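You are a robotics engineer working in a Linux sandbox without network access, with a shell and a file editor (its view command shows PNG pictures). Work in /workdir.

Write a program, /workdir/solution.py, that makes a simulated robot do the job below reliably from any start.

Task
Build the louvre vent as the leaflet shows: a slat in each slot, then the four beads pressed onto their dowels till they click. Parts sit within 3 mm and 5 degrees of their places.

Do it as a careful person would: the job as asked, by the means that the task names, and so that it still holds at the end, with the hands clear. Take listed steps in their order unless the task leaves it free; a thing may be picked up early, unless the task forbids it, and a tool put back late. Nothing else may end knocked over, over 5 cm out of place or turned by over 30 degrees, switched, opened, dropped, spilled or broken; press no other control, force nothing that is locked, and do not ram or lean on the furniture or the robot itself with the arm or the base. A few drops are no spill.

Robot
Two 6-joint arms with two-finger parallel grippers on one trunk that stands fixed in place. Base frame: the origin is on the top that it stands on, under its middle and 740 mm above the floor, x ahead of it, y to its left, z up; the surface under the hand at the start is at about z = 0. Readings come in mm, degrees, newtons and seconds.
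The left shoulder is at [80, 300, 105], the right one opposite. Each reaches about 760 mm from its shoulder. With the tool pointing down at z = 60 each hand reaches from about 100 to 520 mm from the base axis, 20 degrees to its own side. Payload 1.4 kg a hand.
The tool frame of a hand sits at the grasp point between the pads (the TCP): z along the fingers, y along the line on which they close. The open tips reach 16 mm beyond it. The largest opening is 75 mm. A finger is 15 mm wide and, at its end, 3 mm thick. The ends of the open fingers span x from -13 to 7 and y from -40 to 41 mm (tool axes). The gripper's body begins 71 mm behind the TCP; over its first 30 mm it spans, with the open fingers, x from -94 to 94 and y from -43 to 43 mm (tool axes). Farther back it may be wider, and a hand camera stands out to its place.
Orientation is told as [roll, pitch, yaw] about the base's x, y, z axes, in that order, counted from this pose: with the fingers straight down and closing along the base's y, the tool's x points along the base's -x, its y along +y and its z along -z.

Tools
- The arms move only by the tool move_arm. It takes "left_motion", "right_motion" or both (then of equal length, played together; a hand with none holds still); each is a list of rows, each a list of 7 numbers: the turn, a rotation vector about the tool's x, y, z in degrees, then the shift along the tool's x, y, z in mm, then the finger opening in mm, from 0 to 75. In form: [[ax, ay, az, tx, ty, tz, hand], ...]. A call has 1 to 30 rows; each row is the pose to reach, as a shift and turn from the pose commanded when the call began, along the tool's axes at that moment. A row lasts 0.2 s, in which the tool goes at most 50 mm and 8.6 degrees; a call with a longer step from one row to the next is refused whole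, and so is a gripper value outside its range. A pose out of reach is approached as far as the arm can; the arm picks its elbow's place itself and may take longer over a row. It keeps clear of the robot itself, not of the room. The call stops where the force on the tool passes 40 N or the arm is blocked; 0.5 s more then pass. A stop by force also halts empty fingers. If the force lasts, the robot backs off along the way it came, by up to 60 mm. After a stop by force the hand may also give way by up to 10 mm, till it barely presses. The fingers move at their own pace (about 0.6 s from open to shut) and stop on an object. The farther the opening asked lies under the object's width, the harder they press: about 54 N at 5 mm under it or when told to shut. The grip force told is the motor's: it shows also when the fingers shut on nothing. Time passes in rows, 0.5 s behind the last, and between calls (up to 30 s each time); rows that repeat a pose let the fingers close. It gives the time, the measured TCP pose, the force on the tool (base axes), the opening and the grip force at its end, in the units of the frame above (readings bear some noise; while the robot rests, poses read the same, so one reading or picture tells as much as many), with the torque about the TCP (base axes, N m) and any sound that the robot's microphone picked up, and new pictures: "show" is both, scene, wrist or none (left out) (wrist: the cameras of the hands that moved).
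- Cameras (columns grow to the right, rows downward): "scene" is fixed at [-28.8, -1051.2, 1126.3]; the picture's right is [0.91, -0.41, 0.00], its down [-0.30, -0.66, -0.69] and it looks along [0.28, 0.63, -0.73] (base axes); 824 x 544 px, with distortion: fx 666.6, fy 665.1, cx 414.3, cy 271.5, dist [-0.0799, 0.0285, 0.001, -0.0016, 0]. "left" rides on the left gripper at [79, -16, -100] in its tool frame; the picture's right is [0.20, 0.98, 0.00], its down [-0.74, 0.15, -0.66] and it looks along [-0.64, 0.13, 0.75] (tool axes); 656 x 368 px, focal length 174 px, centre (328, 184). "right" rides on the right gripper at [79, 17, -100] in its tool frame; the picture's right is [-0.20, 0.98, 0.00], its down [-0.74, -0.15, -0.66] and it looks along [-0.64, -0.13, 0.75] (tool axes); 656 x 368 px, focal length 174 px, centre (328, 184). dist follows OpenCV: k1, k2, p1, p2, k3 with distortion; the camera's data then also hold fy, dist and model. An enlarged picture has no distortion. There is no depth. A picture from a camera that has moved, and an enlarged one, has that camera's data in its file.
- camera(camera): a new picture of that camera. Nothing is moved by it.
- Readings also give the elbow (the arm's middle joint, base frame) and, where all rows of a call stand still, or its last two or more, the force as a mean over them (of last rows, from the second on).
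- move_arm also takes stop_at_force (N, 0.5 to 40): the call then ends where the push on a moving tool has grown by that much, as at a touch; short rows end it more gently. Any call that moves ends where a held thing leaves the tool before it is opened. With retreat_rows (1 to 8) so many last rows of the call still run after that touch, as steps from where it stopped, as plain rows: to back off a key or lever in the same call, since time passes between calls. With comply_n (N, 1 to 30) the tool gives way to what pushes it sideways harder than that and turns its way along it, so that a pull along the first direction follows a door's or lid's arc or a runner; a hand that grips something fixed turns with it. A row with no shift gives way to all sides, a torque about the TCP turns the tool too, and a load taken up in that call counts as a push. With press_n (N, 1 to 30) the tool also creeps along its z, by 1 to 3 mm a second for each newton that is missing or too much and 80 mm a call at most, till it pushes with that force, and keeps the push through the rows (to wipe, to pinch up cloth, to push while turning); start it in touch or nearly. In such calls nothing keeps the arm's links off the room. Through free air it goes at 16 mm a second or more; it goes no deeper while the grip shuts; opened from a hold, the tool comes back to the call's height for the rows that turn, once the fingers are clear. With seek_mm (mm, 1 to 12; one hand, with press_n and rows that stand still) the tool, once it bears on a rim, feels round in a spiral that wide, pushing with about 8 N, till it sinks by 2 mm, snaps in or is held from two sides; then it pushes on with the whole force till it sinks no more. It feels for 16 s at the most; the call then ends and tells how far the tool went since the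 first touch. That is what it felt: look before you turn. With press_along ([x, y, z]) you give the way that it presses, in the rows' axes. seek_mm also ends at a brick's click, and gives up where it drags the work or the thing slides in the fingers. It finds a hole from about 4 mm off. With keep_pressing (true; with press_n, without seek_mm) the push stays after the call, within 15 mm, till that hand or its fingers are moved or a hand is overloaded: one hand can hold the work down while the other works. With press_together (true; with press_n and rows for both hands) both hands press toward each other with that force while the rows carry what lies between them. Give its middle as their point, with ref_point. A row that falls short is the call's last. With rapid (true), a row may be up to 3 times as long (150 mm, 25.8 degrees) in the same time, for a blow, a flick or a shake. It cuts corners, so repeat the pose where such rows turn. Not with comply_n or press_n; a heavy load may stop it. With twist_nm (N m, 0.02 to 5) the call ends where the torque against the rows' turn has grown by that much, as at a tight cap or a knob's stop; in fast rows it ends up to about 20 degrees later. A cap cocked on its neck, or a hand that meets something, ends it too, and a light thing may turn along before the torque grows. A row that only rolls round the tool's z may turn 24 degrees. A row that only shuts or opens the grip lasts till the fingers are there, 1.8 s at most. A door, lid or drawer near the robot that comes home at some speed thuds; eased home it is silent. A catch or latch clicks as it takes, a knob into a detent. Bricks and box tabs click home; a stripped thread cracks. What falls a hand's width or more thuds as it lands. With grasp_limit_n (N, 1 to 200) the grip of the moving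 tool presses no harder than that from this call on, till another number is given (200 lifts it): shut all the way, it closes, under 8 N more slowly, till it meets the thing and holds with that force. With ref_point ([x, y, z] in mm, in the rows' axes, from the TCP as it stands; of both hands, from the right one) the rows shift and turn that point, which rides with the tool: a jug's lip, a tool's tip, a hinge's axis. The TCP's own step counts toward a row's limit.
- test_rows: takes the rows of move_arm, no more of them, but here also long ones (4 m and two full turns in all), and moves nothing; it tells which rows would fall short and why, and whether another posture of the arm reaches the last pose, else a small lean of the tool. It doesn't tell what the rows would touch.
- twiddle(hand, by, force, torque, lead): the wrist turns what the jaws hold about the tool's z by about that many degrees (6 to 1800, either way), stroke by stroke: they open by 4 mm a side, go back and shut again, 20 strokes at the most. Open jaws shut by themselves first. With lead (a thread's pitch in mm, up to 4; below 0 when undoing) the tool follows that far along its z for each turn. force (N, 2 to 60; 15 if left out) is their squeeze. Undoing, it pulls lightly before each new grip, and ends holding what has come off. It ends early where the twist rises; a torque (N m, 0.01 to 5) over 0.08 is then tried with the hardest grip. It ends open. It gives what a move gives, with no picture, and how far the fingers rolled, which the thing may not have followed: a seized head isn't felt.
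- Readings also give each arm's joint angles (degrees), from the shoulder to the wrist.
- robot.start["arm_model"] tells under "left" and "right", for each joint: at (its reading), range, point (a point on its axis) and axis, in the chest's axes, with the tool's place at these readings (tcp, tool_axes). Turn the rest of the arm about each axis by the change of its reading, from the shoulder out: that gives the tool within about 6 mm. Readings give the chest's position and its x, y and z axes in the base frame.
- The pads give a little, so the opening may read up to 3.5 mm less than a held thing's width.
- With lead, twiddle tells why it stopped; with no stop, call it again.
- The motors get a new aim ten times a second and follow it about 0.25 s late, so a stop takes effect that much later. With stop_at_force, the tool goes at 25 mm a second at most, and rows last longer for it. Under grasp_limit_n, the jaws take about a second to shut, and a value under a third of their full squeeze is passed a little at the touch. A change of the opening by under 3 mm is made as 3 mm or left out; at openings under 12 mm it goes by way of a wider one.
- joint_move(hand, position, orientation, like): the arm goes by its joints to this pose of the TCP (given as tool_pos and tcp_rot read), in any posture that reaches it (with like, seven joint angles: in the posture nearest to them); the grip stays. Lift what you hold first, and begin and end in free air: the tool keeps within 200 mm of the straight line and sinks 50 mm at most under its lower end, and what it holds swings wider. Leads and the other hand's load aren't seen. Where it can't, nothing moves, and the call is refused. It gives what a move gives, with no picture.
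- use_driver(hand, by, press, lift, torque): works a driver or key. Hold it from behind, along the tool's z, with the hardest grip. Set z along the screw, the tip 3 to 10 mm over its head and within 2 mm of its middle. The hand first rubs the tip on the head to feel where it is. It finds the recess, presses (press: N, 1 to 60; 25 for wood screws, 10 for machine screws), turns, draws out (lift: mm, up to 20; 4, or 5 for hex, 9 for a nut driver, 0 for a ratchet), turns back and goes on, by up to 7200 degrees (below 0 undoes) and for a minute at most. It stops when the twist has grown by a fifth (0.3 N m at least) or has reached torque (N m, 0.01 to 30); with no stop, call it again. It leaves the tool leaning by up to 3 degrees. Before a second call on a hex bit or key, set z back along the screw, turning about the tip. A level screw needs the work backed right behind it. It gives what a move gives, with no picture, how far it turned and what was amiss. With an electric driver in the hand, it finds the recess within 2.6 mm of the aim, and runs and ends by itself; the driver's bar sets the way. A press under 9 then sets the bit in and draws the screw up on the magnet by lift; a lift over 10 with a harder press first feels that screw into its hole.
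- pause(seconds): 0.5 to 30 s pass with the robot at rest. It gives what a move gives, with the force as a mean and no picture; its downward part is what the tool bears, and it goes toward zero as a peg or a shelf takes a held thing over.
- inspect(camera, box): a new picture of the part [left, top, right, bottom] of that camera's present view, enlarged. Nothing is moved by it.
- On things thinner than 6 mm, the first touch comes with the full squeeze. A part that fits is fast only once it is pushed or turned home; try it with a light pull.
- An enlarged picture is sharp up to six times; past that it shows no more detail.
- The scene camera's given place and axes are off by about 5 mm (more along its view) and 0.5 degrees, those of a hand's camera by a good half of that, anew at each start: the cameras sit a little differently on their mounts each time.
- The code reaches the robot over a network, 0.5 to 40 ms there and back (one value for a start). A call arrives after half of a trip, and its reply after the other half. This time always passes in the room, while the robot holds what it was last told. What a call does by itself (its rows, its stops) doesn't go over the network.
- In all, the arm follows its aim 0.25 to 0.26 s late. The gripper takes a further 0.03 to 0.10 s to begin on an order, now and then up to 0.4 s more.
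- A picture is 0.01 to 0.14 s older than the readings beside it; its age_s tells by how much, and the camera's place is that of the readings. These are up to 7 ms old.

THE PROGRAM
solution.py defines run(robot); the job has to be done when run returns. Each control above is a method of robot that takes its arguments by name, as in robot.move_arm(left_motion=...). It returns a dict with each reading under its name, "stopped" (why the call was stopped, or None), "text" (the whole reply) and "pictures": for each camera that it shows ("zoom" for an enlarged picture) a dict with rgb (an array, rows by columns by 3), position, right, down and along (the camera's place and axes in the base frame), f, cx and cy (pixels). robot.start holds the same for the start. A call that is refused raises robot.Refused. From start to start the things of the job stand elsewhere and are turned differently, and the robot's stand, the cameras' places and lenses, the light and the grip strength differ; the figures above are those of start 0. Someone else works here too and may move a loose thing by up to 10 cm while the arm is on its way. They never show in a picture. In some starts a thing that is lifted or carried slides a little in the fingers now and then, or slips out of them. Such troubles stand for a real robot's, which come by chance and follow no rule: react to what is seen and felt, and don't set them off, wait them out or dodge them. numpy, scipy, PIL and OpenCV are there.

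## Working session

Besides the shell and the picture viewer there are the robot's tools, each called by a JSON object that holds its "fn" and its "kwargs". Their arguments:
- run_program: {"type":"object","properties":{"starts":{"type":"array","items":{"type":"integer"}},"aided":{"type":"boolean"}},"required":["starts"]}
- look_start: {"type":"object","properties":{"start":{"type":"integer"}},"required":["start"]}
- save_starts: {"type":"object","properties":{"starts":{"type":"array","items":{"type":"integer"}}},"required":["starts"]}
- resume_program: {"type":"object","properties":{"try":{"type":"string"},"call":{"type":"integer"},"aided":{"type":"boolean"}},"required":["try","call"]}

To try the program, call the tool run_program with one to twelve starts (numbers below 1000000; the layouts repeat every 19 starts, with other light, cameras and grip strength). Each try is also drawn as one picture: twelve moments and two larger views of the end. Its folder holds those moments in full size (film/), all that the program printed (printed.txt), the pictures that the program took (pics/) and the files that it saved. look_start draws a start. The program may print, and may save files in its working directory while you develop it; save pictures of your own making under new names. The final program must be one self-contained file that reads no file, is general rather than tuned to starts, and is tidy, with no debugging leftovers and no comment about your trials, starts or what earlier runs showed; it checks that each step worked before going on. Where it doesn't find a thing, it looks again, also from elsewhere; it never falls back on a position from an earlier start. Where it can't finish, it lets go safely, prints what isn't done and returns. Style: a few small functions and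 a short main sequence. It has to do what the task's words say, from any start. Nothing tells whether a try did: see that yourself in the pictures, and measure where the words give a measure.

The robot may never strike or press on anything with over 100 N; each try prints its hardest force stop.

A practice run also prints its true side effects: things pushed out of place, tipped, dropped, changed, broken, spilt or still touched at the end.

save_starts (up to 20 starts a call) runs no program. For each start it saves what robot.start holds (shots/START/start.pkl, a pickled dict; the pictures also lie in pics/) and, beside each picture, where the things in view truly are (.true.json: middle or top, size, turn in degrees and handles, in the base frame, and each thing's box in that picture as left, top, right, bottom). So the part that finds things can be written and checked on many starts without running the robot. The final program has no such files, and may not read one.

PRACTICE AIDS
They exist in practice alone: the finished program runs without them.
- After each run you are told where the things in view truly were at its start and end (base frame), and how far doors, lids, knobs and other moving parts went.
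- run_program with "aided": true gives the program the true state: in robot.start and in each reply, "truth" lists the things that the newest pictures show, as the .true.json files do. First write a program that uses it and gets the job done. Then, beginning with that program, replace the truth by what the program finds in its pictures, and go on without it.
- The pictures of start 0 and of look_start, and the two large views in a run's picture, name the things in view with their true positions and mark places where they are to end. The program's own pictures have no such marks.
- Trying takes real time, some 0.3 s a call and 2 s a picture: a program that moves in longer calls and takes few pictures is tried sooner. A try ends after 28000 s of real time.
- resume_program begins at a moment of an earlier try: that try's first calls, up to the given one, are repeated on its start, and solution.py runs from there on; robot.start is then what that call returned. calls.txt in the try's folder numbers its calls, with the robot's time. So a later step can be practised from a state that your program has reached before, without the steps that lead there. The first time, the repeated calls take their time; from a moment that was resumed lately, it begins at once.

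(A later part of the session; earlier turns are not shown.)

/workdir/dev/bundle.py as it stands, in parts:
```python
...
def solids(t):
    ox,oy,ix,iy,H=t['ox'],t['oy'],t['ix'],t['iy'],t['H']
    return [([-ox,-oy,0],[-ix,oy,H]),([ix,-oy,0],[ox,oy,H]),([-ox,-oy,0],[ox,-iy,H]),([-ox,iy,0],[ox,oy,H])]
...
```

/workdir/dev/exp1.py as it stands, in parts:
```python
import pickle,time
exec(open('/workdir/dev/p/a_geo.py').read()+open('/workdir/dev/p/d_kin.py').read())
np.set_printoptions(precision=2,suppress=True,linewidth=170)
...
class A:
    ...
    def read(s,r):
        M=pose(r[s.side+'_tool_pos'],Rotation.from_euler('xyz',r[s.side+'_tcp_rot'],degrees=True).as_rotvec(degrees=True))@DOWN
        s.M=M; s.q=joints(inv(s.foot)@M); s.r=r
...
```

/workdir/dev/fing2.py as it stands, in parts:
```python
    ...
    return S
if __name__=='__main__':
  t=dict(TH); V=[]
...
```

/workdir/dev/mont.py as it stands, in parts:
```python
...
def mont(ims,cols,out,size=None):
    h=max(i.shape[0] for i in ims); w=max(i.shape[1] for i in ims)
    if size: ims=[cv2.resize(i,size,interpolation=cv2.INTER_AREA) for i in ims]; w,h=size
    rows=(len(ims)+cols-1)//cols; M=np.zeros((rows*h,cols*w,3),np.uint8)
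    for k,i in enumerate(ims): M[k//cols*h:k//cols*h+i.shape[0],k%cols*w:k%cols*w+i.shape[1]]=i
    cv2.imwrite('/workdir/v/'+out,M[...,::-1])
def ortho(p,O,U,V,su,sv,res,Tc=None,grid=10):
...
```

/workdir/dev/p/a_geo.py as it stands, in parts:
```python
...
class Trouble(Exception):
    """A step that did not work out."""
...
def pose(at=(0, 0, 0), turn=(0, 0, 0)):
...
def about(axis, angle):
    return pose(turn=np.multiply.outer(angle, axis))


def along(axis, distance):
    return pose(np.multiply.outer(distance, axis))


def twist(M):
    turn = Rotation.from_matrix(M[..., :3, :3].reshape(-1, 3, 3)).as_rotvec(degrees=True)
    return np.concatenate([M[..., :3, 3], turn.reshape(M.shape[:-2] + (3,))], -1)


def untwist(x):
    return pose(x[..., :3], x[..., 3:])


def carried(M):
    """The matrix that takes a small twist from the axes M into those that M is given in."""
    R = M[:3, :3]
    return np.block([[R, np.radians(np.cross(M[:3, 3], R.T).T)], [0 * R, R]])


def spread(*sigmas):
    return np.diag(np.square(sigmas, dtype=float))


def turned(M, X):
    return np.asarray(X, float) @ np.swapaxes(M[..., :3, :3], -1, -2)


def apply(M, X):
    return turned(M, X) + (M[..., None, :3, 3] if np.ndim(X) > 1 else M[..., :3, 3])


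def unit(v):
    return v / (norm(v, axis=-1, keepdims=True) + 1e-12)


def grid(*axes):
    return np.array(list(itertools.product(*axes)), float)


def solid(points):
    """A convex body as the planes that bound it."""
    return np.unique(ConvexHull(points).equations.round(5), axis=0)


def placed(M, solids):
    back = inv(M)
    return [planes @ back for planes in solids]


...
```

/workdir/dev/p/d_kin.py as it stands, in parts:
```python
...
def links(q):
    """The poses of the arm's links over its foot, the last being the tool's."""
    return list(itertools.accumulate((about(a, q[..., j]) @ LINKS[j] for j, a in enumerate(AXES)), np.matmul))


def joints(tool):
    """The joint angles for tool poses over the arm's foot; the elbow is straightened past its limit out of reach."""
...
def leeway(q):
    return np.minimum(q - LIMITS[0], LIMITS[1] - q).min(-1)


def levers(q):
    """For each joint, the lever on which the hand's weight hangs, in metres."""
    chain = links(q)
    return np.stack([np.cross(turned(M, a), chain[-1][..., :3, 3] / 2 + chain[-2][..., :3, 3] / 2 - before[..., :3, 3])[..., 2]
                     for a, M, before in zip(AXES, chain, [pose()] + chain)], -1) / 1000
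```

```bash
cd /workdir/dev; cat > p/b_shapes.py <<'E'

# ---------------------------------------------------------------- the parts

# How an edge shows: the weights of brightness and redness inside against outside, and whether the sign is known.
BRIGHTER, REDDER, TOP, DARKER, ANY = (1, 0, 1), (0, 2.5, 1), (1, 1, 1), (-1, 0, 1), (1, 1.5, 0)
EDGE = np.dtype([(name, float, 3) for name in ("at", "way", "out", "face", "back", "cue")] + [("length", float)])
SIDES = (-1, 1)


class Shape:
    """Points on a thing's visible edges, and the convex bodies that it fills."""

    def __init__(self):
        self.edges, self.solids = np.zeros(0, EDGE), []

    def edge(self, a, b, out, face, cue, back=None, step=3):
        """An edge of a face; with the face behind it given, it counts only where it is an outline."""
        a, b = np.array([a, b], float)
        length = norm(b - a)
        new = np.zeros(int(np.ceil(length / step)), EDGE)
        new["at"] = (a + b) / 2 + np.outer((np.arange(len(new)) + .5) / len(new) - .5, b - a) * max(.6, 1 - 1.6 / length)
        new["way"], new["out"], new["face"], new["cue"] = (b - a) / length, out, face, cue
        new["back"], new["length"] = -np.array(face) if back is None else back, length / len(new)
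        self.edges = np.concatenate([self.edges, new])

    def prism(self, section, half, cue, end_cue=None):
        """A bar along x with a convex section, given anticlockwise in y and z."""
        corners = np.c_[np.zeros(len(section)), section]
        ahead = np.roll(corners, -1, 0)
        normals = unit(np.cross(ahead - corners, EX))
        for p, q, n, before in zip(corners, ahead, normals, np.roll(normals, 1, 0)):
            self.edge(p - half * EX, p + half * EX, n + before, n, cue, before)
            for end in (-EX, EX):
                self.edge(p + half * end, q + half * end, n + end, n, end_cue or cue, end, step=1.5)
        self.solids.append(solid(np.r_[corners - half * EX, corners + half * EX]))

    def add(self, other, M):
        new = other.edges.copy()
        new["at"] = apply(M, new["at"])
        for name in ("way", "out", "face", "back"):
            new[name] = turned(M, new[name])
        self.edges, self.solids = np.concatenate([self.edges, new]), self.solids + placed(M, other.solids)
        return self


SLANT, FRAME_TOP, SLOT_YS = 35, 40, -147.6 + 34 * np.arange(9)
DOWELS = [(x * 76.5, y * 120) for x in SIDES for y in SIDES] + [(x * 55, y * 177) for x in SIDES for y in SIDES]


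def frame_shape():
    shape, z, run = Shape(), FRAME_TOP, np.tan(np.radians(SLANT))
    for s in SIDES:
        shape.edge((s * 95, -195, z), (s * 95, 195, z), s * EX, EZ, TOP)
        shape.edge((s * 95, -195, 0), (s * 95, 195, 0), -EZ, s * EX, REDDER, step=6)
        shape.edge((s * 65, -165, 0), (s * 65, 165, 0), -EZ, -s * EX, REDDER, step=6)
        shape.edge((-65, s * 165, z), (65, s * 165, z), -s * EY, EZ, TOP)
        shape.edge((-65, s * 165, 0), (65, s * 165, 0), -EZ, -s * EY, REDDER, step=6)
        for a, b in zip(np.r_[-165, SLOT_YS + 5.4], np.r_[SLOT_YS - 7, 165]):
            shape.edge((s * 65, a, z), (s * 65, b, z), -s * EX, EZ, TOP)
        for y in SLOT_YS:
            shape.edge((s * 73, y - 4, z), (s * 73, y + 5.4, z), -s * EX, EZ, BRIGHTER)
            shape.edge((s * 65, y + 5.4, z), (s * 73, y + 5.4, z), -EY, EZ, BRIGHTER)
            for k in SIDES:
                shape.edge(*[(s * 65, y + k * 4.14 + d * run, z - d) for d in (6, 31)], -k * EY, -s * EX, BRIGHTER, step=4)
        for k in SIDES:
            shape.edge((k * 95, s * 195, z), (k * 38, s * 195, z), s * EY, EZ, TOP)
            shape.edge((k * 95, s * 195, 0), (k * 45, s * 195, 0), -EZ, s * EY, REDDER, step=6)
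        shape.solids += [solid(grid((s * 65, s * 95), (-195, 195), (0, z))), solid(grid((-95, 95), (s * 165, s * 195), (0, z)))]
    for x, y in DOWELS:
        shape.solids.append(solid(grid((x - 2.5, x + 2.5), (y - 2.5, y + 2.5), (z, z + 10))))
        for angle in range(0, 360, 20):
            back, out, face = turned(about(EZ, [angle - 10, angle, angle + 10]), EX)
            shape.edge((x, y, z + 1) + 3.05 * out, (x, y, z + 6.5) + 3.05 * out, out, face, DARKER, back, step=2)
    return shape


def slat_shape():
    shape = Shape()
    shape.prism([(-3, -16.3), (-1.3, -18), (1.3, -18), (3, -16.3), (3, 16.3), (1.3, 18), (-1.3, 18), (-3, 16.3)], 72.5, ANY)
    return shape


def bead_shape(half, hole):
    shape = Shape()
    shape.prism([(-12, -6), (12, -6), (12, 2.4), (8.5, 6), (-8.5, 6), (-12, 2.4)], half, REDDER)
    for s, angle in grid(SIDES, range(0, 360, 30)):
        out, way = turned(about(EZ, angle), [EX, EY])
        rim = (s * hole, 0, 6) + 3.3 * out
        shape.edge(rim - .8 * way, rim + .8 * way, -out, EZ, BRIGHTER)
    shape.half, shape.hole = half, hole
    return shape


def holder_shape(half):
    shape = Shape()
    shape.prism([(-half, -11), (half, -11), (half, 11), (-half, 11)], 50, REDDER)
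    return shape


def hand_shape(opening):
    """The fingers' outlines and the gripper's bodies, in the tool's axes."""
    shape, slope = Shape(), unit(EZ - EX)
    for s in SIDES:
        def at(*points):
            return (np.array(points) + opening / 2 * EY) * (1, s, 1)
        shape.edge(*at((7, 3.35, 13), (7, 6.4, -4)), s * EY, EX, DARKER, step=2)
        shape.edge(*at((7, 8.05, -12), (7.15, 21.4, -44)), s * EY, EX, DARKER)
        shape.edge(*at((7, -.65, 13), (7.15, 2.8, -44)), EX - s * EY, EX, DARKER, -s * EY)
        shape.edge(*at((-6.3, -.4, 13), (-37.1, 1.4, -20)), -EX - s * EY, -s * EY, DARKER, slope)
        shape.edge(*at((7, .4, 16), (7, 2.2, 16)), EZ, EX, DARKER, step=.6)
        for part in (FINGER[:2], FINGER[1:]):
            shape.solids.append(solid(at(*np.concatenate([grid((back, 7), (0, out), [z]) for z, back, out in part]))))
    shape.solids.append(solid(grid((-94, 12), np.multiply(SIDES, max(48, opening / 2 + 28)), (-56, -200))))
    return shape


FINGER = (16, -5, 2.8), (-8, -28, 7), (-56, -80, 26)  # sections: z, the back edge's x, the thickness
FRAME, SLAT, LONG_BEAD, SHORT_BEAD = frame_shape(), slat_shape(), bead_shape(164.5, 120), bead_shape(88.5, 55)

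E
cat > p/c_vision.py <<'E'

# ---------------------------------------------------------------- fitting shapes to pictures

RANDOM = np.random.default_rng(0)


class View:
    """An undistorted picture, or an enlarged part of one, as brightness and redness."""

    def __init__(self, picture):
        self.rgb = picture["rgb"].astype("f4")
        self.tone = np.dstack([self.rgb.mean(2), self.rgb[..., 0] - self.rgb[..., 1]])
        self.f, self.centre, self.size = picture["f"], np.array([picture["cx"], picture["cy"]]), np.array(self.rgb.shape[1::-1])
        self.camera = pose(picture["position"])
        self.camera[:3, :3] = Rotation.from_matrix(np.transpose([picture[k] for k in ("right", "down", "along")])).as_matrix()

    def project(self, Y):
        return Y[..., :2] / np.maximum(Y[..., 2:], 1) * self.f + self.centre

    def shows(self, Y):
        return (Y[..., 2] > 20) & (abs(self.project(Y) - self.size / 2) < self.size / 2 - 3).all(-1)


def sample(image, pixels):
    return cv2.remap(image, (pixels - .5).astype("f4"), None, cv2.INTER_LINEAR, borderMode=cv2.BORDER_REPLICATE)


def hidden(Y, solids):
    """Which points, in the camera's axes, lie behind one of the solids."""
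    found = np.zeros(len(Y), bool)
    for planes in solids:
        rate = Y @ planes[:, :3].T + 1e-9
        meet = -(planes[:, 3] + .3) / rate
        found |= np.where(rate < 0, meet, 0).max(1) < np.where(rate > 0, meet, 1).min(1).clip(max=1)
    return found


def visible(view, shape, M, hiders):
    """The edge points that should show: the points, their pixels, outward directions, cues and weights."""
    edges = shape.edges
    Y = apply(M, edges["at"])
    ray = unit(Y) @ M[:3, :3]
    plain = (edges["face"] == -edges["back"]).all(1)
    seen = ((edges["face"] * ray).sum(1) * (edges["back"] * ray).sum(1) < -.03 * plain) & view.shows(Y)
    seen[seen] = ~hidden(Y[seen], placed(M, shape.solids) + hiders)
    edges, Y = edges[seen], Y[seen]
    pixels = view.project(Y)
    way, out = (view.project(Y + .1 * turned(M, edges[k])) - pixels for k in ("way", "out"))
    normal = unit(way[:, ::-1] * (-1, 1))
    normal *= np.sign((out * normal).sum(1))[:, None]
    return edges["at"], pixels, normal, edges["cue"], np.minimum(norm(way, axis=1) * edges["length"] * 2.5, 1.5)


def contrast(step, cue):
    return np.where(cue[..., 2] > 0, (step * cue[..., :2]).sum(-1), norm(step * cue[..., :2], axis=-1))


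def nearest_edges(view, pixels, normal, cue, reach):
    """How far along its normal each point's edge lies in the picture, and whether there is one."""
    offsets = np.arange(-reach - 1.5, reach + 1.6, .5)
    lines = pixels[:, None] + normal[:, None] * offsets[:, None]
    tone = sum(sample(view.tone, lines + (normal[:, ::-1] * (-k, k))[:, None]) for k in (-1, 0, 1)) / 3
    steps = contrast(tone[:, :-4] - tone[:, 4:], cue[:, None])
    a, b, c, offsets = steps[:, :-2], steps[:, 1:-1], steps[:, 2:], offsets[3:-3]
    power = np.where((b >= a) & (b > c), np.minimum(b / (tone[:, 3:-3, 0] + 20), .35), 0)
    best = np.arange(len(pixels)), (power * np.exp(-.5 * (offsets / reach) ** 2)).argmax(1)
    return offsets[best[1]] + .25 * (a - c)[best] / np.minimum((a - 2 * b + c)[best], -1e-6), power[best] > .05


def refine(views, shape, M, doubt, hiders, x, reaches=(4, 3, 2, 1.5)):
    """Moves the shape at M by the twist x onto the edges. Gives the share that fits, the twist and its doubt."""
    prior = inv(doubt)
    for reach in reaches:
        found = []
        for view in views:
            X, pixels, normal, cue, weight = visible(view, shape, M @ untwist(x), hiders)
            if len(X):
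                offset, there = nearest_edges(view, pixels, normal, cue, reach)
                found.append((X, (pixels + normal * offset[:, None] - view.centre) / view.f, normal * view.f, weight, there))
        if not found:
            return 0, x, doubt
        X, rays, normal, weight, there = map(np.concatenate, zip(*found))
        for k in range(4):
            moved = untwist(x)
            Y = apply(M @ moved, X)
            flat = Y[:, :2] / Y[:, 2:]
            miss = ((flat - rays) * normal).sum(1)
            slope = np.c_[normal, -(normal * flat).sum(1)] / Y[:, 2:] @ M[:3, :3]
            J = np.c_[slope, np.radians(np.cross(turned(moved, X), slope))]
            trust = weight * there / (1 + (miss * (2 + k) / reach) ** 2) ** 2 / max(1, reach / 2) ** 2
            left = inv(J.T @ (J * trust[:, None]) + prior)
            x = x - left @ (J.T @ (trust * miss) + prior @ x)
    return (weight * there * (abs(miss) < .8)).sum() / (weight.sum() + 5), x, left


def guesses(view, shape, M, doubt, hiders):
    """Some twists within the doubt that lay the shape's edges roughly on the picture's."""
    X, pixels, normal, cue, weight = visible(view, shape, M, hiders)
    if weight.sum() < 5:
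        return []
    chosen = RANDOM.choice(len(X), 120, p=weight / weight.sum())
    X, pixels, normal, cue = X[chosen], pixels[chosen], normal[chosen], cue[chosen]
    root, prior = np.linalg.cholesky(doubt).T, inv(doubt)
    tries = RANDOM.normal(size=(3000, 6)) @ root * 1.3
    width = np.median(abs(((view.project(apply(M @ untwist(tries[:100]), X)) - pixels) * normal).sum(-1)))
    if width < 1.2:
        return []
    for shrink in (.3, .15, .08):
        blur = np.clip(width * shrink * 1.3, 1.2, 6)
        soft = cv2.GaussianBlur(view.tone, (0, 0), blur)
        at = view.project(apply(M @ untwist(tries), X))
        inner, outer = sample(soft, at - normal * blur), sample(soft, at + normal * blur)
        score = (contrast(inner - outer, cue) / (inner[..., 0] + outer[..., 0] + 40)).clip(-.03, .15).mean(1)
        best = tries[np.argsort((tries @ prior * tries).sum(1) * 3e-4 - score)[:30]]
        tries = np.r_[best, np.tile(best, (40, 1)) + RANDOM.normal(size=(1200, 6)) @ root * shrink]
    return list(best[[0, 1, 3, 9, 20]])


def locate(views, shape, M, doubt, hiders=()):
    """The best fit of a shape that is thought to lie at M from the camera."""
    hiders = list(hiders)
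    fits = [refine(views, shape, M, doubt, hiders, x) for x in [np.zeros(6)] + guesses(views[0], shape, M, doubt, hiders)]
    return max(fits, key=lambda fit: fit[0] - .003 * fit[1] @ inv(doubt) @ fit[1])

E
cat > dbg.py <<'E'
import sys,pickle,time,glob,os
sys.path.insert(0,'/workdir/dev')
import cv2,numpy as np
np.set_printoptions(precision=2,suppress=True,linewidth=170)
def source(upto='z'): return ''.join(open(f).read() for f in sorted(glob.glob('/workdir/dev/p/*.py')) if os.path.basename(f)[0]<=upto)
def build(upto='z'):
    import types; m=types.ModuleType('sol'); src=source(upto); fn=f'/tmp/sol_{os.getpid()}.py'; open(fn,'w').write(src); exec(compile(src,fn,'exec'),m.__dict__); return m
def load(f): return pickle.load(open(f,'rb'))
def mont(ims,cols,out,size=None):
    if size: ims=[cv2.resize(i,size,interpolation=cv2.INTER_AREA) for i in ims]
    h=max(i.shape[0] for i in ims); w=max(i.shape[1] for i in ims)
    rows=(len(ims)+cols-1)//cols; M=np.zeros((rows*h,cols*w,3),np.uint8)
    for k,i in enumerate(ims): M[k//cols*h:k//cols*h+i.shape[0],k%cols*w:k%cols*w+i.shape[1]]=i
    cv2.imwrite(out if '/' in out else '/workdir/v/'+out,M[...,::-1])
def draw(S,view,items,hiders=(),k=1,gamma=.75,text=None,r=10):
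    im=cv2.resize((255*(view.rgb/255)**gamma).astype('u1'),None,fx=k,fy=k,interpolation=cv2.INTER_CUBIC)
    for (shape,M),col in zip(items,[(255,0,255),(0,255,255),(255,255,0),(0,0,255)]*5):
        for u in S.visible(view,shape,M,list(hiders))[1]: cv2.circle(im,(int(u[0]*k*16-8),int(u[1]*k*16-8)),r,col,-1,cv2.LINE_AA,4)
    if text: cv2.putText(im,text,(4,im.shape[0]-6),0,.5,(255,255,0),1,cv2.LINE_AA)
    return im
E
cat > t2.py <<'E'
from dbg import *; S=build('d'); globals().update(S.__dict__)
t,Ms,O=load('V3.pkl'); ims=[]
for k in range(11):
    p,r,_=load(f'../runs/006_start2/w{k}.pkl'); v=View(p); F=pose([295,0,0]); M=inv(v.camera)@F; A=carried(inv(M))
    doubt=A@spread(6,6,6,3,3,3)@A.T+spread(10,10,1,.1,.1,1); t0=time.time()
    import xlib; H=inv(v.camera)@xlib.pose(r,'right'); hid=placed(H,hand_shape(6).solids)
    s,x,c=locate([v],FRAME,M,doubt,hid); print(k,round(s,2),twist(inv(Ms[k])@M@untwist(x)),np.sqrt(np.diag(c)),round(time.time()-t0,2))
E
python3 t2.py
```

```text
0 0.96 [ 0.15  0.09 -0.21  0.1   0.01  0.03] [0.13 0.12 0.21 0.08 0.17 0.05] 0.15
1 0.98 [ 0.2   0.11  0.14 -0.05  0.04 -0.04] [0.13 0.1  0.18 0.07 0.14 0.04] 0.14
2 0.92 [ 0.24  0.01 -0.17  0.03 -0.04 -0.03] [0.08 0.09 0.09 0.05 0.09 0.03] 0.14
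3 0.93 [ 0.2   0.04 -0.09  0.08 -0.04 -0.03] [0.1  0.08 0.12 0.05 0.09 0.04] 0.13
4 0.91 [ 0.21 -0.28 -0.35  0.04 -0.17  0.1 ] [0.11 0.22 0.12 0.05 0.14 0.08] 0.13
5 0.97 [-0.13  0.02 -0.22 -0.06  0.38  0.09] [0.14 0.09 0.28 0.08 0.23 0.06] 0.15
6 0.97 [-0.16 -0.13  0.01 -0.08 -0.06  0.05] [0.13 0.16 0.29 0.13 0.26 0.08] 0.14
7 0.97 [-0.13  0.08  0.07 -0.06  0.41  0.04] [0.1  0.17 0.21 0.08 0.18 0.05] 0.16
8 0.94 [ 1.08  0.1  -1.97  0.03 -1.5  -0.02] [0.56 0.15 0.93 0.09 0.77 0.05] 0.11
9 0.99 [ 0.02 -0.04  0.1  -0.   -0.05 -0.01] [0.11 0.12 0.08 0.04 0.06 0.04] 0.16
10 0.97 [-0.15 -0.24  0.09 -0.01 -0.04  0.04] [0.08 0.13 0.11 0.09 0.13 0.07] 0.14
```

```bash
cd /workdir/dev; cat > p/e_arm.py <<'E'

# ---------------------------------------------------------------- an arm that learns its own errors

DOWN = about(EY, 180)
FRICTION = np.array([.25, .28, .3, .65, .75, .7])  # how far each joint trails its command
# The errors: the foot's pose, then for each joint its offset, its sag, and a rest that changes with the posture.
ERRORS = spread(10, 10, 2, .5, .5, 1, *[2] * 6, *[4] * 6, *[.2] * 6)
READING = spread(.1, .1, .1, .05, .05, .05)


class Thing:
    """A shape with its pose on the bench and the doubt about it, in its own axes."""

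    def __init__(self, shape, M, doubt=READING):
        self.shape, self.pose, self.doubt = shape, M, doubt

    @property
    def solids(self):
        return placed(self.pose, self.shape.solids)


class Arm:
    def __init__(self, robot, side, sign):
        self.robot, self.side, self.sign = robot, side, sign
        self.foot = pose((60, 300 * sign, 0))
        self.errors, self.doubt = np.zeros(24), ERRORS
        self.read(robot.start)
        self.aim, self.gap = self.q, self.opening
        self.eye = inv(self.tool()) @ View(robot.start["pictures"][side]).camera
        self.load = self.grip = None

    def read(self, reply):
        turn = Rotation.from_euler("xyz", reply[self.side + "_tcp_rot"], degrees=True).as_rotvec(degrees=True)
        self.q = joints(inv(self.foot) @ pose(reply[self.side + "_tool_pos"], turn) @ DOWN)
        self.opening, self.force = reply[self.side + "_opening"], np.array(reply[self.side + "_wrist_force"])

    def bend(self, q, errors):
        return errors[..., 6:12] + errors[..., 12:18] * levers(q) + errors[..., 18:]

    def chain(self, q, errors=None):
        errors = self.errors if errors is None else errors
        return [self.foot @ untwist(errors[..., :6]) @ M for M in links(q + self.bend(q, errors))]

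    def tool(self, q=None):
        """Where the tool truly is at these joint readings."""
        return self.chain(self.q if q is None else q)[-1]

    def solve(self, tool):
        true = joints(inv(self.foot @ untwist(self.errors[:6])) @ tool)
        return true - self.bend(true - self.errors[6:12], self.errors)

    def play(self, postures, gap=None, **options):
        """Moves through the postures; gives the last reply, which is that of a stop if there was one."""
        self.gap = self.gap if gap is None else gap
        path, before = [self.aim], self.q
        for q in postures:
            steps = links(np.linspace(path[-1], q, 9))[-1]
            steps = twist(inv(steps[:-1]) @ steps[1:])
            count = 8 * max(norm(steps[:, :3], axis=1).max() / 40, norm(steps[:, 3:], axis=1).max() / 7)
            path.extend(np.linspace(path[-1], q, int(count) + 2)[1:])
        for i in range(1, len(path), 30):
            part = np.array(path[i:i + 30])
            rows = np.roll(twist(inv(links(self.aim)[-1]) @ links(part)[-1]), 3, axis=1)
            reply = self.robot.move_arm(**{self.side + "_motion": np.c_[rows, [self.gap] * len(rows)].tolist()}, **options)
            self.read(reply)
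            self.aim = self.q if reply["stopped"] else part[-1]
            if reply["stopped"]:
                break
        keep = np.r_[np.ones(18), np.full(6, np.exp(-norm(self.q - before) / 40))]
        self.errors, self.doubt = self.errors * keep, self.doubt * np.outer(keep, keep) + ERRORS * (1 - keep ** 2)
        if self.load:
            self.load.pose = self.tool() @ self.grip
        return reply

    def line(self, goal, speed=60):
        """Postures that lead the tool straight to the goal, each joint led by what its friction takes."""
        start = self.tool()
        way = twist(inv(start) @ goal)
        count = int(max(norm(way[:3]), 3 * norm(way[3:])) / speed * 5) + 2
        path = self.solve(start @ untwist(np.outer(np.linspace(0, 1, count), way)))
        if leeway(path).min() < 0:
            raise Trouble("out of reach")
        return path[1:] + FRICTION * np.tanh((path[1:] - path[np.maximum(np.arange(1, count) - 3, 0)]) / FRICTION * 2)

    def slide(self, goal, speed=60, gap=None, **options):
        return self.play(self.line(goal, speed), gap, **options)

    def settle(self, goal, shake=2.5):
        """Comes to rest at a goal nearby, in free air: a fading quiver takes the joints' friction out."""
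        for _ in range(3):
            q = self.solve(goal)
            quiver = np.arange(shake, .55, -.18)
            self.play([q + FRICTION * size * (-1) ** i for i, size in enumerate(quiver)] + [q])
            close = (abs(twist(inv(goal) @ self.tool())) < (1.3, 1.3, 1.3, .5, .5, .5)).all()
            self.aim = self.aim + (self.q - self.aim) * (.25 if close else .8)
            if close:
                break

    def fingers(self, gap, **options):
        return self.play([self.aim] * 3, gap, **options)

    def view(self, box=(0, 0, 656, 368)):
        return View(self.robot.inspect(camera=self.side, box=list(box))["pictures"]["zoom"])

    def find_fingers(self):
        """Finds out how the camera truly sits against the fingers."""
        M = inv(self.eye)
        mount = carried(self.eye) @ spread(3, 3, 3, .35, .35, .35) @ carried(self.eye).T
        score, x, _ = locate([self.view((164, 130, 492, 314))], hand_shape(self.opening), M, mount)
        if score > .6:
            self.eye = inv(M @ untwist(x))
        return score > .6

    def hiders(self, things):
        camera = self.tool() @ self.eye
        return placed(inv(self.eye), hand_shape(self.opening).solids) + placed(inv(camera), [s for t in things for s in t.solids])

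    def see(self, views, thing, others, least=.45):
        """Fits a thing that is not in this hand, and learns from it where the arm and the thing are."""
        tool = self.tool()
        to_thing = carried(inv(thing.pose) @ tool)
        effect = -to_thing @ twist(inv(tool) @ self.chain(self.q, self.errors + .01 * np.eye(24))[-1]).T / .01
        doubt = effect @ self.doubt @ effect.T + thing.doubt + to_thing @ READING @ to_thing.T
        M = inv(tool @ self.eye) @ thing.pose
        score, x, left = locate(views, thing.shape, M, doubt, self.hiders(others))
        if score < least:
            return False
        gain, own = self.doubt @ effect.T @ inv(doubt), thing.doubt @ inv(doubt)
        self.errors, self.doubt = self.errors + gain @ x, self.doubt - gain @ (doubt - left) @ gain.T
        if thing.doubt.any():
            thing.pose = self.tool() @ self.eye @ M @ untwist(x)
            thing.doubt = thing.doubt - own @ (doubt - left) @ own.T
        if self.load:
            self.load.pose = self.tool() @ self.grip
        return True

    def see_load(self, views, doubt, others=()):
        """Fits the thing in this hand."""
        score, x, _ = locate(views, self.load.shape, inv(self.eye) @ self.grip, doubt, self.hiders(others))
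        if score > .4:
            self.grip = self.grip @ untwist(x)
            self.load.pose = self.tool() @ self.grip
        return score > .4

E
cat > hook.py <<'E'
from dbg import *
def hook(S,robot,verbose=True):
    os.makedirs('ov',exist_ok=True); st=dict(n=0,calls=0,t=0); loc=S.locate; V=S.View.__init__
    def vinit(s,p): V(s,p); s.pic=p
    S.View.__init__=vinit
    names={id(getattr(S,k)):k for k in('FRAME','SLAT','LONG_BEAD','SHORT_BEAD')}
    def locate(views,shape,M,doubt,hiders=(),*a,**k):
        s,x,c=out=loc(views,shape,M,doubt,hiders,*a,**k); st['n']+=1; nm=names.get(id(shape),'other')
        if verbose: print(f"   L{st['n']} c{st['calls']} {nm} {s:.2f}",x,np.sqrt(np.diag(c)))
        pickle.dump(([{k:(cv2.imencode('.png',v)[1] if k=='rgb' else v) for k,v in w.pic.items()} for w in views],nm if nm!='other' else (shape.edges,shape.solids),M,doubt,list(hiders),out),open(f"ov/{st['n']}.pkl",'wb'))
        return out
    S.locate=locate
    class R:
        start=robot.start; Refused=robot.Refused
        def __getattr__(s,k):
            f=getattr(robot,k)
            def g(**kw):
                r=f(**kw); st['calls']+=1; st['last']=r
                if r.get('stopped'): print('   STOP',st['calls'],r['stopped'][:200])
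                for l in r['text'].split('\n'):
                    if 'sound' in l.lower() or 'click' in l or 'thud' in l or 'short' in l or 'reach' in l: print('   TXT',st['calls'],l[:200])
                return r
            return g
    return R(),st
E
cat > show.py <<'E'
from dbg import *
S=build('c')
def get(run,n):
    pics,nm,M,doubt,hid,out=load(glob.glob(f'/workdir/runs/{run}*/ov/{n}.pkl')[0])
    views=[S.View({**p,'rgb':cv2.imdecode(p['rgb'],1)}) for p in pics]
    if isinstance(nm,str): sh=getattr(S,nm)
    else: sh=S.Shape(); sh.edges,sh.solids=nm
    return views,sh,M,doubt,hid,out
if __name__=='__main__':
    ims=[]; k=float(os.environ.get('K',1)); crop=eval(os.environ.get('C','None'))
    for n in sys.argv[2:]:
        views,sh,M,doubt,hid,(s,x,c)=get(sys.argv[1],n)
        for v in views[:int(os.environ.get('V',9))]:
            im=draw(S,v,[] if os.environ.get('N') else [(sh,M@S.untwist(x))],hid,k=k,r=8 if k==1 else 12)
            if crop: im=np.ascontiguousarray(im[int(crop[1]*k):int(crop[3]*k),int(crop[0]*k):int(crop[2]*k)])
            cv2.putText(im,f'{n} {s:.2f}',(4,im.shape[0]-6),0,.5,(255,255,0),1,cv2.LINE_AA); ims.append(im)
    mont(ims,max(1,min(len(ims),1700//ims[0].shape[1])),'a.png')
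E
cat > exp2.py <<'E'
import sys; sys.path.insert(0,'/workdir/dev')
from hook import *
S=build('e'); globals().update({k:v for k,v in S.__dict__.items() if not k.startswith('__')})
def run(robot):
    R,st=hook(S,robot); a=Arm(R,'right',-1); l=Arm(R,'left',1)
    frame=Thing(FRAME,pose([290,4,0]),np.zeros((6,6)))
    th=[t for t in robot.start['truth'] if t['name']=='louvre slat' and t['centre'][1]<0]
    slats=[Thing(SLAT,pose(np.array(t['centre'])+[4,4,0],[0,0,t['yaw']+90]),spread(4,4,.3,1,.3,1.5)) for t in th]
    l.play([l.solve(pose([200,520,140],[0,0,55])@DOWN)])
    a.play([a.solve(pose([300,-200,130],[0,0,0])@DOWN)],50); print(a.find_fingers())
    for p,t in(([290,-150,120],[0,0,0]),([290,-100,110],[30,0,0]),([340,-100,110],[0,0,60])):
        a.play([a.solve(pose(p,t)@DOWN)],20); a.see([a.view()],frame,slats); print(a.errors)
    for k in range(2):
        s=slats[k]; oth=[t for t in slats if t is not s]
        G=pose([0,0,18+3])@DOWN
        a.play([a.solve(along(EZ,70)@s.pose@G)],20); a.play([a.solve(along(EZ,25)@s.pose@G)])
        v=a.view(); a.see([v],s,oth+[frame]); print('slat',twist(s.pose))
        a.settle(along(EZ,20)@s.pose@G); vs=[a.view(),a.view((200,0,420,124)),a.view((220,90,440,214))]; a.see(vs,s,oth+[frame]); print('slat',twist(s.pose))
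        a.slide(s.pose@G); print('err',twist(inv(s.pose@G)@a.tool())); a.settle(s.pose@G,1.5); print('err',twist(inv(s.pose@G)@a.tool()))
        a.see([a.view()],s,oth+[frame]); print('err',twist(inv(s.pose@G)@a.tool()))
        r=a.fingers(0); print(a.opening,r['right_grasp_force'],a.force)
        a.load,a.grip=s,inv(G); a.slide(along(EZ,60)@a.tool()); print(a.opening,a.force)
        vs=[a.view(),a.view((200,0,420,124)),a.view((220,90,440,214))]; a.see_load(vs,spread(2,.4,2,1,2,.5),oth); print('grip',twist(G@a.grip))
        seat=frame.pose@pose([0,SLOT_YS[k],40],[35,0,0])
        T=lambda d:seat@along(EZ,18+d)@inv(a.grip)
        a.play([a.solve(along(EZ,30)@T(20))]); a.slide(T(12))
        for d in(8,5):
            v=[a.view()]; a.see(v,frame,slats); a.see_load(v,spread(.5,.2,.5,.5,.5,.3),[frame]); print('in slot',twist(inv(seat)@s.pose)); a.settle(T(d),2)
        v=[a.view(),a.view((200,0,420,124)),a.view((220,90,440,214))]; a.see(v,frame,slats); a.see_load(v,spread(.5,.2,.5,.5,.5,.3),[frame]); print('in slot',twist(inv(seat)@s.pose),a.force)
        for d in(0,-5,-10,-20,-30):
            r=a.slide(T(d),20,stop_at_force=15); print(d,twist(inv(seat)@s.pose),a.force)
            v=[a.view()]; a.see(v,frame,slats); a.see_load(v,spread(.5,.2,.5,.5,1,.3),[frame]); print('   seen',twist(inv(seat)@s.pose),'grip',twist(G@a.grip))
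            if r['stopped']: print(r['text']); break
        a.fingers(16); a.load=None; a.slide(a.tool()@along(EZ,-45)); s.pose=seat@along(EZ,-22); s.doubt=spread(.5,.5,5,1,2,.3)
        v=[a.view()]; a.see(v,frame,slats); a.see(v,s,[frame],.2); print('end',twist(inv(seat)@s.pose))
        a.slide(along(EZ,40)@a.tool())
E
cat > /workdir/solution.py <<'E'
exec(open('/workdir/dev/exp2.py').read())
E
```

```text
(no output)
```

{"fn": "run_program", "kwargs": {"starts": [2], "aided": true}}

```text
start 2: the program ran to its end; ended at 77 s after 86 calls; force stops 0; side effects: none; picture: runs/008_start2/film.png
truly, at the start (base frame, mm): louvre slat middle [256.0, 434.0, 28.0], turned -101.0 degrees; louvre slat middle [248.0, 393.0, 28.0], turned -101.0 degrees; louvre slat middle [240.0, 351.0, 28.0], turned -101.0 degrees; louvre slat middle [232.0, 310.0, 28.0], turned -101.0 degrees; louvre slat middle [224.0, 269.0, 28.0], turned -101.0 degrees; louvre slat middle [302.0, -302.0, 28.0], turned -126.0 degrees; louvre slat middle [278.0, -335.0, 28.0], turned -126.0 degrees; louvre slat middle [253.0, -369.0, 28.0], turned -126.0 degrees; louvre slat middle [228.0, -403.0, 28.0], turned -126.0 degrees; long bead middle [431.0, -56.0, 6.0], turned -90.0 degrees; short bead middle [389.0, 539.0, 6.0], turned -72.0 degrees; long bead middle [478.0, -14.0, 6.0], turned -88.0 degrees; short bead middle [515.0, -343.0, 6.0], turned 61.0 degrees; slat holder middle [265.0, -352.0, 11.0], turned -126.0 degrees; slat holder middle [240.0, 351.0, 11.0], turned -101.0 degrees; leaflet middle [618.0, -1.0, 133.0], turned -89.0 degrees
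truly, at the end (base frame, mm): louvre slat middle [256.0, 434.0, 28.0], turned -101.0 degrees; louvre slat middle [248.0, 393.0, 28.0], turned -101.0 degrees; louvre slat middle [240.0, 351.0, 28.0], turned -101.0 degrees; louvre slat middle [232.0, 310.0, 28.0], turned -101.0 degrees; louvre slat middle [224.0, 269.0, 28.0], turned -101.0 degrees; louvre slat middle [285.0, -134.0, 20.0], turned -90.0 degrees; louvre slat middle [285.0, -100.0, 20.0], turned -90.0 degrees; louvre slat middle [253.0, -369.0, 28.0], turned -126.0 degrees; louvre slat middle [228.0, -403.0, 28.0], turned -126.0 degrees; long bead middle [431.0, -56.0, 6.0], turned -90.0 degrees; short bead middle [389.0, 539.0, 6.0], turned -72.0 degrees; long bead middle [478.0, -14.0, 6.0], turned -88.0 degrees; short bead middle [515.0, -343.0, 6.0], turned 61.0 degrees; slat holder middle [240.0, 351.0, 11.0], turned -101.0 degrees; slat holder middle [265.0, -352.0, 11.0], turned -126.0 degrees; leaflet middle [618.0, -1.0, 133.0], turned -89.0 degrees
32 c65 SLAT 0.68 [-0.01 -0.04 -0.   -0.3  -0.03 -0.  ] [0.36 0.17 0.48 0.41 0.48 0.21]
in slot [-2.32 -1.72 29.11 -0.67  0.7  -0.57]
   L33 c67 FRAME 0.98 [-0.58 -0.31  0.08 -0.03  0.09 -0.06] [0.11 0.11 0.15 0.06 0.09 0.04]
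   L34 c67 SLAT 0.65 [ 0.07 -0.03 -0.02 -0.33 -0.06 -0.01] [0.29 0.16 0.48 0.37 0.47 0.2 ]
in slot [ 0.25 -0.83 25.49 -0.59  0.07 -0.01]
   L35 c72 FRAME 0.98 [-0.46  0.08  0.38 -0.03  0.1  -0.  ] [0.04 0.04 0.07 0.03 0.05 0.01]
   L36 c72 SLAT 0.87 [-0.09 -0.01 -0.14 -0.96 -0.09 -0.04] [0.07 0.1  0.46 0.12 0.26 0.09]
in slot [-0.96 -0.97 21.95 -0.93 -0.12 -0.01] [4.5 0.2 0.8]
0 [-1.07 -0.26 16.63  0.16  0.06  0.08] [-0.5 -0.6  1.9]
   L37 c74 FRAME 0.98 [-0.29  0.24 -0.3  -0.02  0.06  0.04] [0.1  0.09 0.14 0.05 0.08 0.04]
   L38 c74 SLAT 0.74 [ 0.02  0.03 -0.    0.14  0.11 -0.01] [0.3  0.16 0.49 0.37 0.82 0.2 ]
   seen [-0.88 -0.29 16.95  0.31  0.1   0.06] grip [ 0.36 -0.04  0.39 -0.61 -0.89  0.28]
-5 [-0.63  0.73 11.84  0.48  0.02 -0.02] [ 0.  -0.1  1.6]
   L39 c76 FRAME 0.97 [-0.24 -0.28 -0.22 -0.05  0.05 -0.02] [0.1  0.08 0.14 0.05 0.08 0.04]
   L40 c76 SLAT 0.73 [-0.01  0.    0.02  0.13  0.15  0.03] [0.32 0.16 0.49 0.35 0.85 0.2 ]
   seen [-0.42  0.97 11.83  0.66  0.14  0.05] grip [ 0.35 -0.04  0.41 -0.47 -0.74  0.3 ]
-10 [-0.59  0.29  6.55  0.32 -0.25  0.22] [ 2.4 -1.3  1.9]
   L41 c78 FRAME 0.98 [-0.08  0.09  0.07 -0.01 -0.   -0.  ] [0.1  0.08 0.13 0.05 0.08 0.03]
   L42 c78 SLAT 0.74 [ 0.03 -0.    0.01  0.07  0.08 -0.  ] [0.34 0.15 0.48 0.35 0.85 0.21]
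   seen [-0.49  0.16  6.55  0.39 -0.17  0.22] grip [ 0.38 -0.04  0.43 -0.4  -0.66  0.3 ]
-20 [-0.59 -0.05 -3.48  0.03 -0.11  0.17] [-0.1 -1.7  2. ]
   L43 c80 FRAME 0.98 [-0.28  0.1  -0.3  -0.06 -0.    0.08] [0.09 0.08 0.12 0.05 0.08 0.03]
   L44 c80 SLAT 0.83 [ 0.01 -0.01  0.02  0.08  0.09  0.01] [0.4  0.15 0.48 0.34 0.85 0.21]
   seen [-0.46 -0.06 -3.24  0.15 -0.06  0.13] grip [ 0.38 -0.04  0.44 -0.33 -0.57  0.32]
-30 [ -0.79   0.21 -14.47   0.08  -0.17   0.21] [ 0.2 -1.1  2.4]
   L45 c82 FRAME 0.97 [-0.32  0.11  0.11  0.02  0.01  0.01] [0.09 0.07 0.11 0.05 0.08 0.03]
   L46 c82 SLAT 0.88 [ 0.   -0.02  0.04  0.1   0.06  0.01] [0.5  0.15 0.48 0.34 0.9  0.22]
   seen [ -0.51   0.06 -14.43   0.16  -0.13   0.21] grip [ 0.38 -0.07  0.49 -0.23 -0.51  0.33]
   L47 c85 FRAME 0.97 [ 0.67 -1.5   0.55 -0.04 -0.07 -0.19] [0.11 0.12 0.16 0.06 0.09 0.04]
   L48 c85 SLAT 0.90 [-0.    0.28 -1.33  0.54  0.34  0.03] [0.53 0.39 3.33 0.58 1.74 0.24]
end [ -0.     0.25 -23.34   0.53   0.34   0.03]
```

```bash
cd /workdir/dev; head -62 ../runs/008_start2/printed.txt | cut -c1-170; python3 show.py 008 8 11 14 17 19 | tail -1
```

```text
   L1 c3 other 0.88 [-3.3  -3.64  0.66  0.24 -0.13 -0.02] [0.37 0.18 0.85 0.17 0.23 0.31]
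True
   L2 c5 FRAME 0.98 [ 0.48  5.14  5.94  2.4  -1.39 -1.5 ] [0.13 0.13 0.25 0.08 0.17 0.05]
[10.63  3.8   0.68 -0.1   0.04  0.13  0.5   0.76 -0.79  2.25  1.37 -0.85 -0.   -0.83  0.74  0.18 -0.06 -0.    0.01  0.01 -0.01  0.02  0.01 -0.01]
   L3 c7 FRAME 0.95 [ 0.75  3.48  4.32  0.7  -0.22  0.23] [0.11 0.11 0.18 0.08 0.14 0.04]
[10.65  5.28  0.84 -0.19  0.12  0.06  0.25  0.65 -0.87  2.26  1.49 -1.11  0.   -0.21 -1.36 -1.2  -3.64 -0.08 -0.07  0.08  0.11  0.07  0.17 -0.02]
   L4 c9 FRAME 0.96 [-2.38 -2.06 -0.7  -0.26  0.3   0.73] [0.09 0.13 0.17 0.07 0.17 0.05]
[10.52  3.43  1.03 -0.17  0.08  0.12  0.46  0.93 -1.15  2.11  1.51 -0.54  0.   -0.08 -1.43 -0.7  -4.39 -0.74 -0.11  0.01 -0.09 -0.07 -0.01  0.31]
   L5 c12 SLAT 0.78 [ 4.67 -1.86  0.03 -0.67 -0.12 -0.62] [0.73 0.34 1.62 0.63 0.53 0.26]
slat [ 308.15 -301.09   27.98   -0.54    0.17  -36.55]
   L6 c16 SLAT 0.89 [-0.34 -0.86 -1.23 -1.74 -0.06  0.18] [0.15 0.19 1.31 0.19 0.39 0.08]
slat [ 307.72 -301.19   27.96   -1.82    0.51  -36.45]
err [ 1.94 -1.25  0.33  0.19  0.13 -0.04]
err [-0.29 -0.12 -0.24  0.2  -0.17 -0.04]
   L7 c19 SLAT 0.64 [-0.48  0.13 -0.18 -0.08  0.03  0.03] [0.3  0.29 1.11 0.43 0.39 0.19]
err [-0.76 -0.27 -0.42  0.12 -0.19 -0.  ]
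4.8 60.1 [0.6 0.6 2.3]
4.8 [-0.3  0.7 -2.2]
   L8 c24 SLAT 0.84 [ 0.12 -0.02  0.37  0.4  -0.16  0.25] [0.16 0.25 1.49 0.29 0.43 0.12]
grip [ 0.12 -0.02  0.37  0.4  -0.16  0.25]
   L9 c27 FRAME 0.96 [ 0.45 -1.14 -0.28 -0.25 -0.27  0.02] [0.14 0.17 0.18 0.07 0.12 0.05]
   L10 c27 SLAT 0.67 [ 0.05 -0.01 -0.03 -0.26 -0.05 -0.03] [0.38 0.16 0.48 0.39 0.48 0.2 ]
in slot [-1.24  0.39 28.19 -0.15  0.79 -0.57]
   L11 c29 FRAME 0.95 [-0.19 -0.82 -0.44 -0.11  0.05 -0.09] [0.13 0.16 0.16 0.06 0.1  0.05]
   L12 c29 SLAT 0.66 [ 0.01  0.   -0.04 -0.24 -0.06 -0.03] [0.36 0.16 0.48 0.35 0.48 0.19]
in slot [-0.1   0.42 25.35 -0.22 -0.02  0.15]
   L13 c33 FRAME 0.91 [-0.41 -0.06  0.37 -0.02  0.05  0.05] [0.05 0.05 0.06 0.03 0.04 0.02]
   L14 c33 SLAT 0.84 [ 0.06  0.04 -0.16 -0.75 -0.1   0.05] [0.13 0.09 0.46 0.13 0.42 0.1 ]
in slot [ 0.19 -1.48 21.56 -0.96 -0.02  0.08] [-0.4  0.1 -1.3]
0 [-0.82  0.48 17.15 -0.08  0.47 -0.05] [ 0.4 -0.9  0.4]
   L15 c35 FRAME 0.95 [-0.38  0.58  0.21  0.05  0.05  0.03] [0.11 0.14 0.13 0.04 0.07 0.04]
   L16 c35 SLAT 0.71 [0.   0.02 0.01 0.19 0.06 0.  ] [0.35 0.16 0.49 0.36 0.84 0.2 ]
   seen [-0.58  0.08 17.38  0.06  0.47 -0.06] grip [ 0.25  0.03  0.15 -0.67 -0.31  0.24]
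-5 [ 0.56  1.13 13.43  0.32 -0.15  0.13] [ 1.9 -0.4  1.2]
   L17 c37 FRAME 0.95 [-0.17 -0.25 -0.2  -0.04  0.02 -0.01] [0.11 0.11 0.14 0.05 0.07 0.04]
   L18 c37 SLAT 0.66 [-0.    0.    0.01  0.1   0.08  0.01] [0.45 0.16 0.49 0.36 0.89 0.21]
   seen [ 0.73  1.34 13.4   0.46 -0.09  0.16] grip [ 0.25  0.03  0.17 -0.56 -0.23  0.25]
-10 [ 0.37  0.37  6.68 -0.2  -0.25  0.14] [-0.5 -0.6  1.7]
   L19 c39 FRAME 0.98 [-0.34  0.21 -0.37 -0.06  0.1  -0.03] [0.11 0.11 0.15 0.05 0.08 0.04]
   L20 c39 SLAT 0.78 [-0.01 -0.01  0.02  0.09  0.1   0.02] [0.43 0.15 0.48 0.34 0.87 0.2 ]
   seen [ 0.7   0.29  6.99 -0.07 -0.22  0.23] grip [ 0.23  0.02  0.19 -0.47 -0.13  0.27]
-20 [ 0.53  0.14 -2.88  0.16 -0.23  0.09] [ 0.  -0.5  1.3]
   L21 c41 FRAME 0.98 [-0.22 -0.04  0.12 -0.01  0.02 -0.  ] [0.11 0.1  0.13 0.05 0.08 0.04]
   L22 c41 SLAT 0.87 [-0.01 -0.02  0.03  0.1   0.06  0.  ] [0.41 0.15 0.48 0.34 0.86 0.21]
   seen [ 0.72  0.08 -2.97  0.27 -0.19  0.1 ] grip [ 0.22  0.01  0.22 -0.37 -0.07  0.27]
-30 [  0.79   0.24 -13.69   0.09  -0.3    0.16] [-1.2 -2.2  1. ]
   L23 c43 FRAME 0.98 [-0.09  0.27 -0.39 -0.1  -0.02  0.04] [0.11 0.09 0.13 0.05 0.08 0.04]
   L24 c43 SLAT 0.87 [ 0.   -0.02  0.04  0.09  0.07  0.01] [0.5  0.15 0.48 0.33 0.9  0.21]
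   seen [  0.81   0.05 -13.38   0.25  -0.24   0.13] grip [ 0.22 -0.01  0.26 -0.28 -0.    0.28]
   L25 c46 FRAME 0.98 [ 1.14 -1.7   0.5  -0.03 -0.13 -0.22] [0.14 0.19 0.17 0.06 0.1  0.05]
   L26 c46 SLAT 0.90 [ 0.    0.28 -2.31  0.16  0.07  0.  ] [0.53 0.39 3.39 0.56 1.74 0.24]
end [ -0.     0.25 -24.31   0.16   0.07   0.  ]
   L27 c50 SLAT 0.74 [ 3.78 -0.58  0.06 -0.43 -0.1  -0.21] [0.63 0.29 1.13 0.58 0.46 0.25]
slat [ 284.31 -333.25   27.99   -0.38    0.12  -36.18]
   L28 c54 SLAT 0.84 [-0.92 -1.23 -0.13 -0.38  0.05  0.01] [0.14 0.14 0.91 0.15 0.36 0.08]
slat [ 283.52 -333.42   27.99   -0.65    0.19  -36.18]
err [ 0.71  0.    0.14  0.08  0.27 -0.22]
err [ 0.13 -1.13  0.27  0.18  0.08  0.18]
   L29 c57 SLAT 0.76 [ 0.3  -0.25  0.23  0.08 -0.06 -0.09] [0.31 0.24 0.82 0.29 0.34 0.18]
err [ 0.41 -0.86  0.5   0.26  0.13  0.09]
4.8 60.0 [ 2.8 -0.1  0.5]
4.8 [-0.6 -0.3 -1.1]
```

View /workdir/runs/008_start2/film.png

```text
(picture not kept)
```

```bash
cd /workdir/dev; python3 show.py 008 6 8 14 
```

```text
(no output)
```

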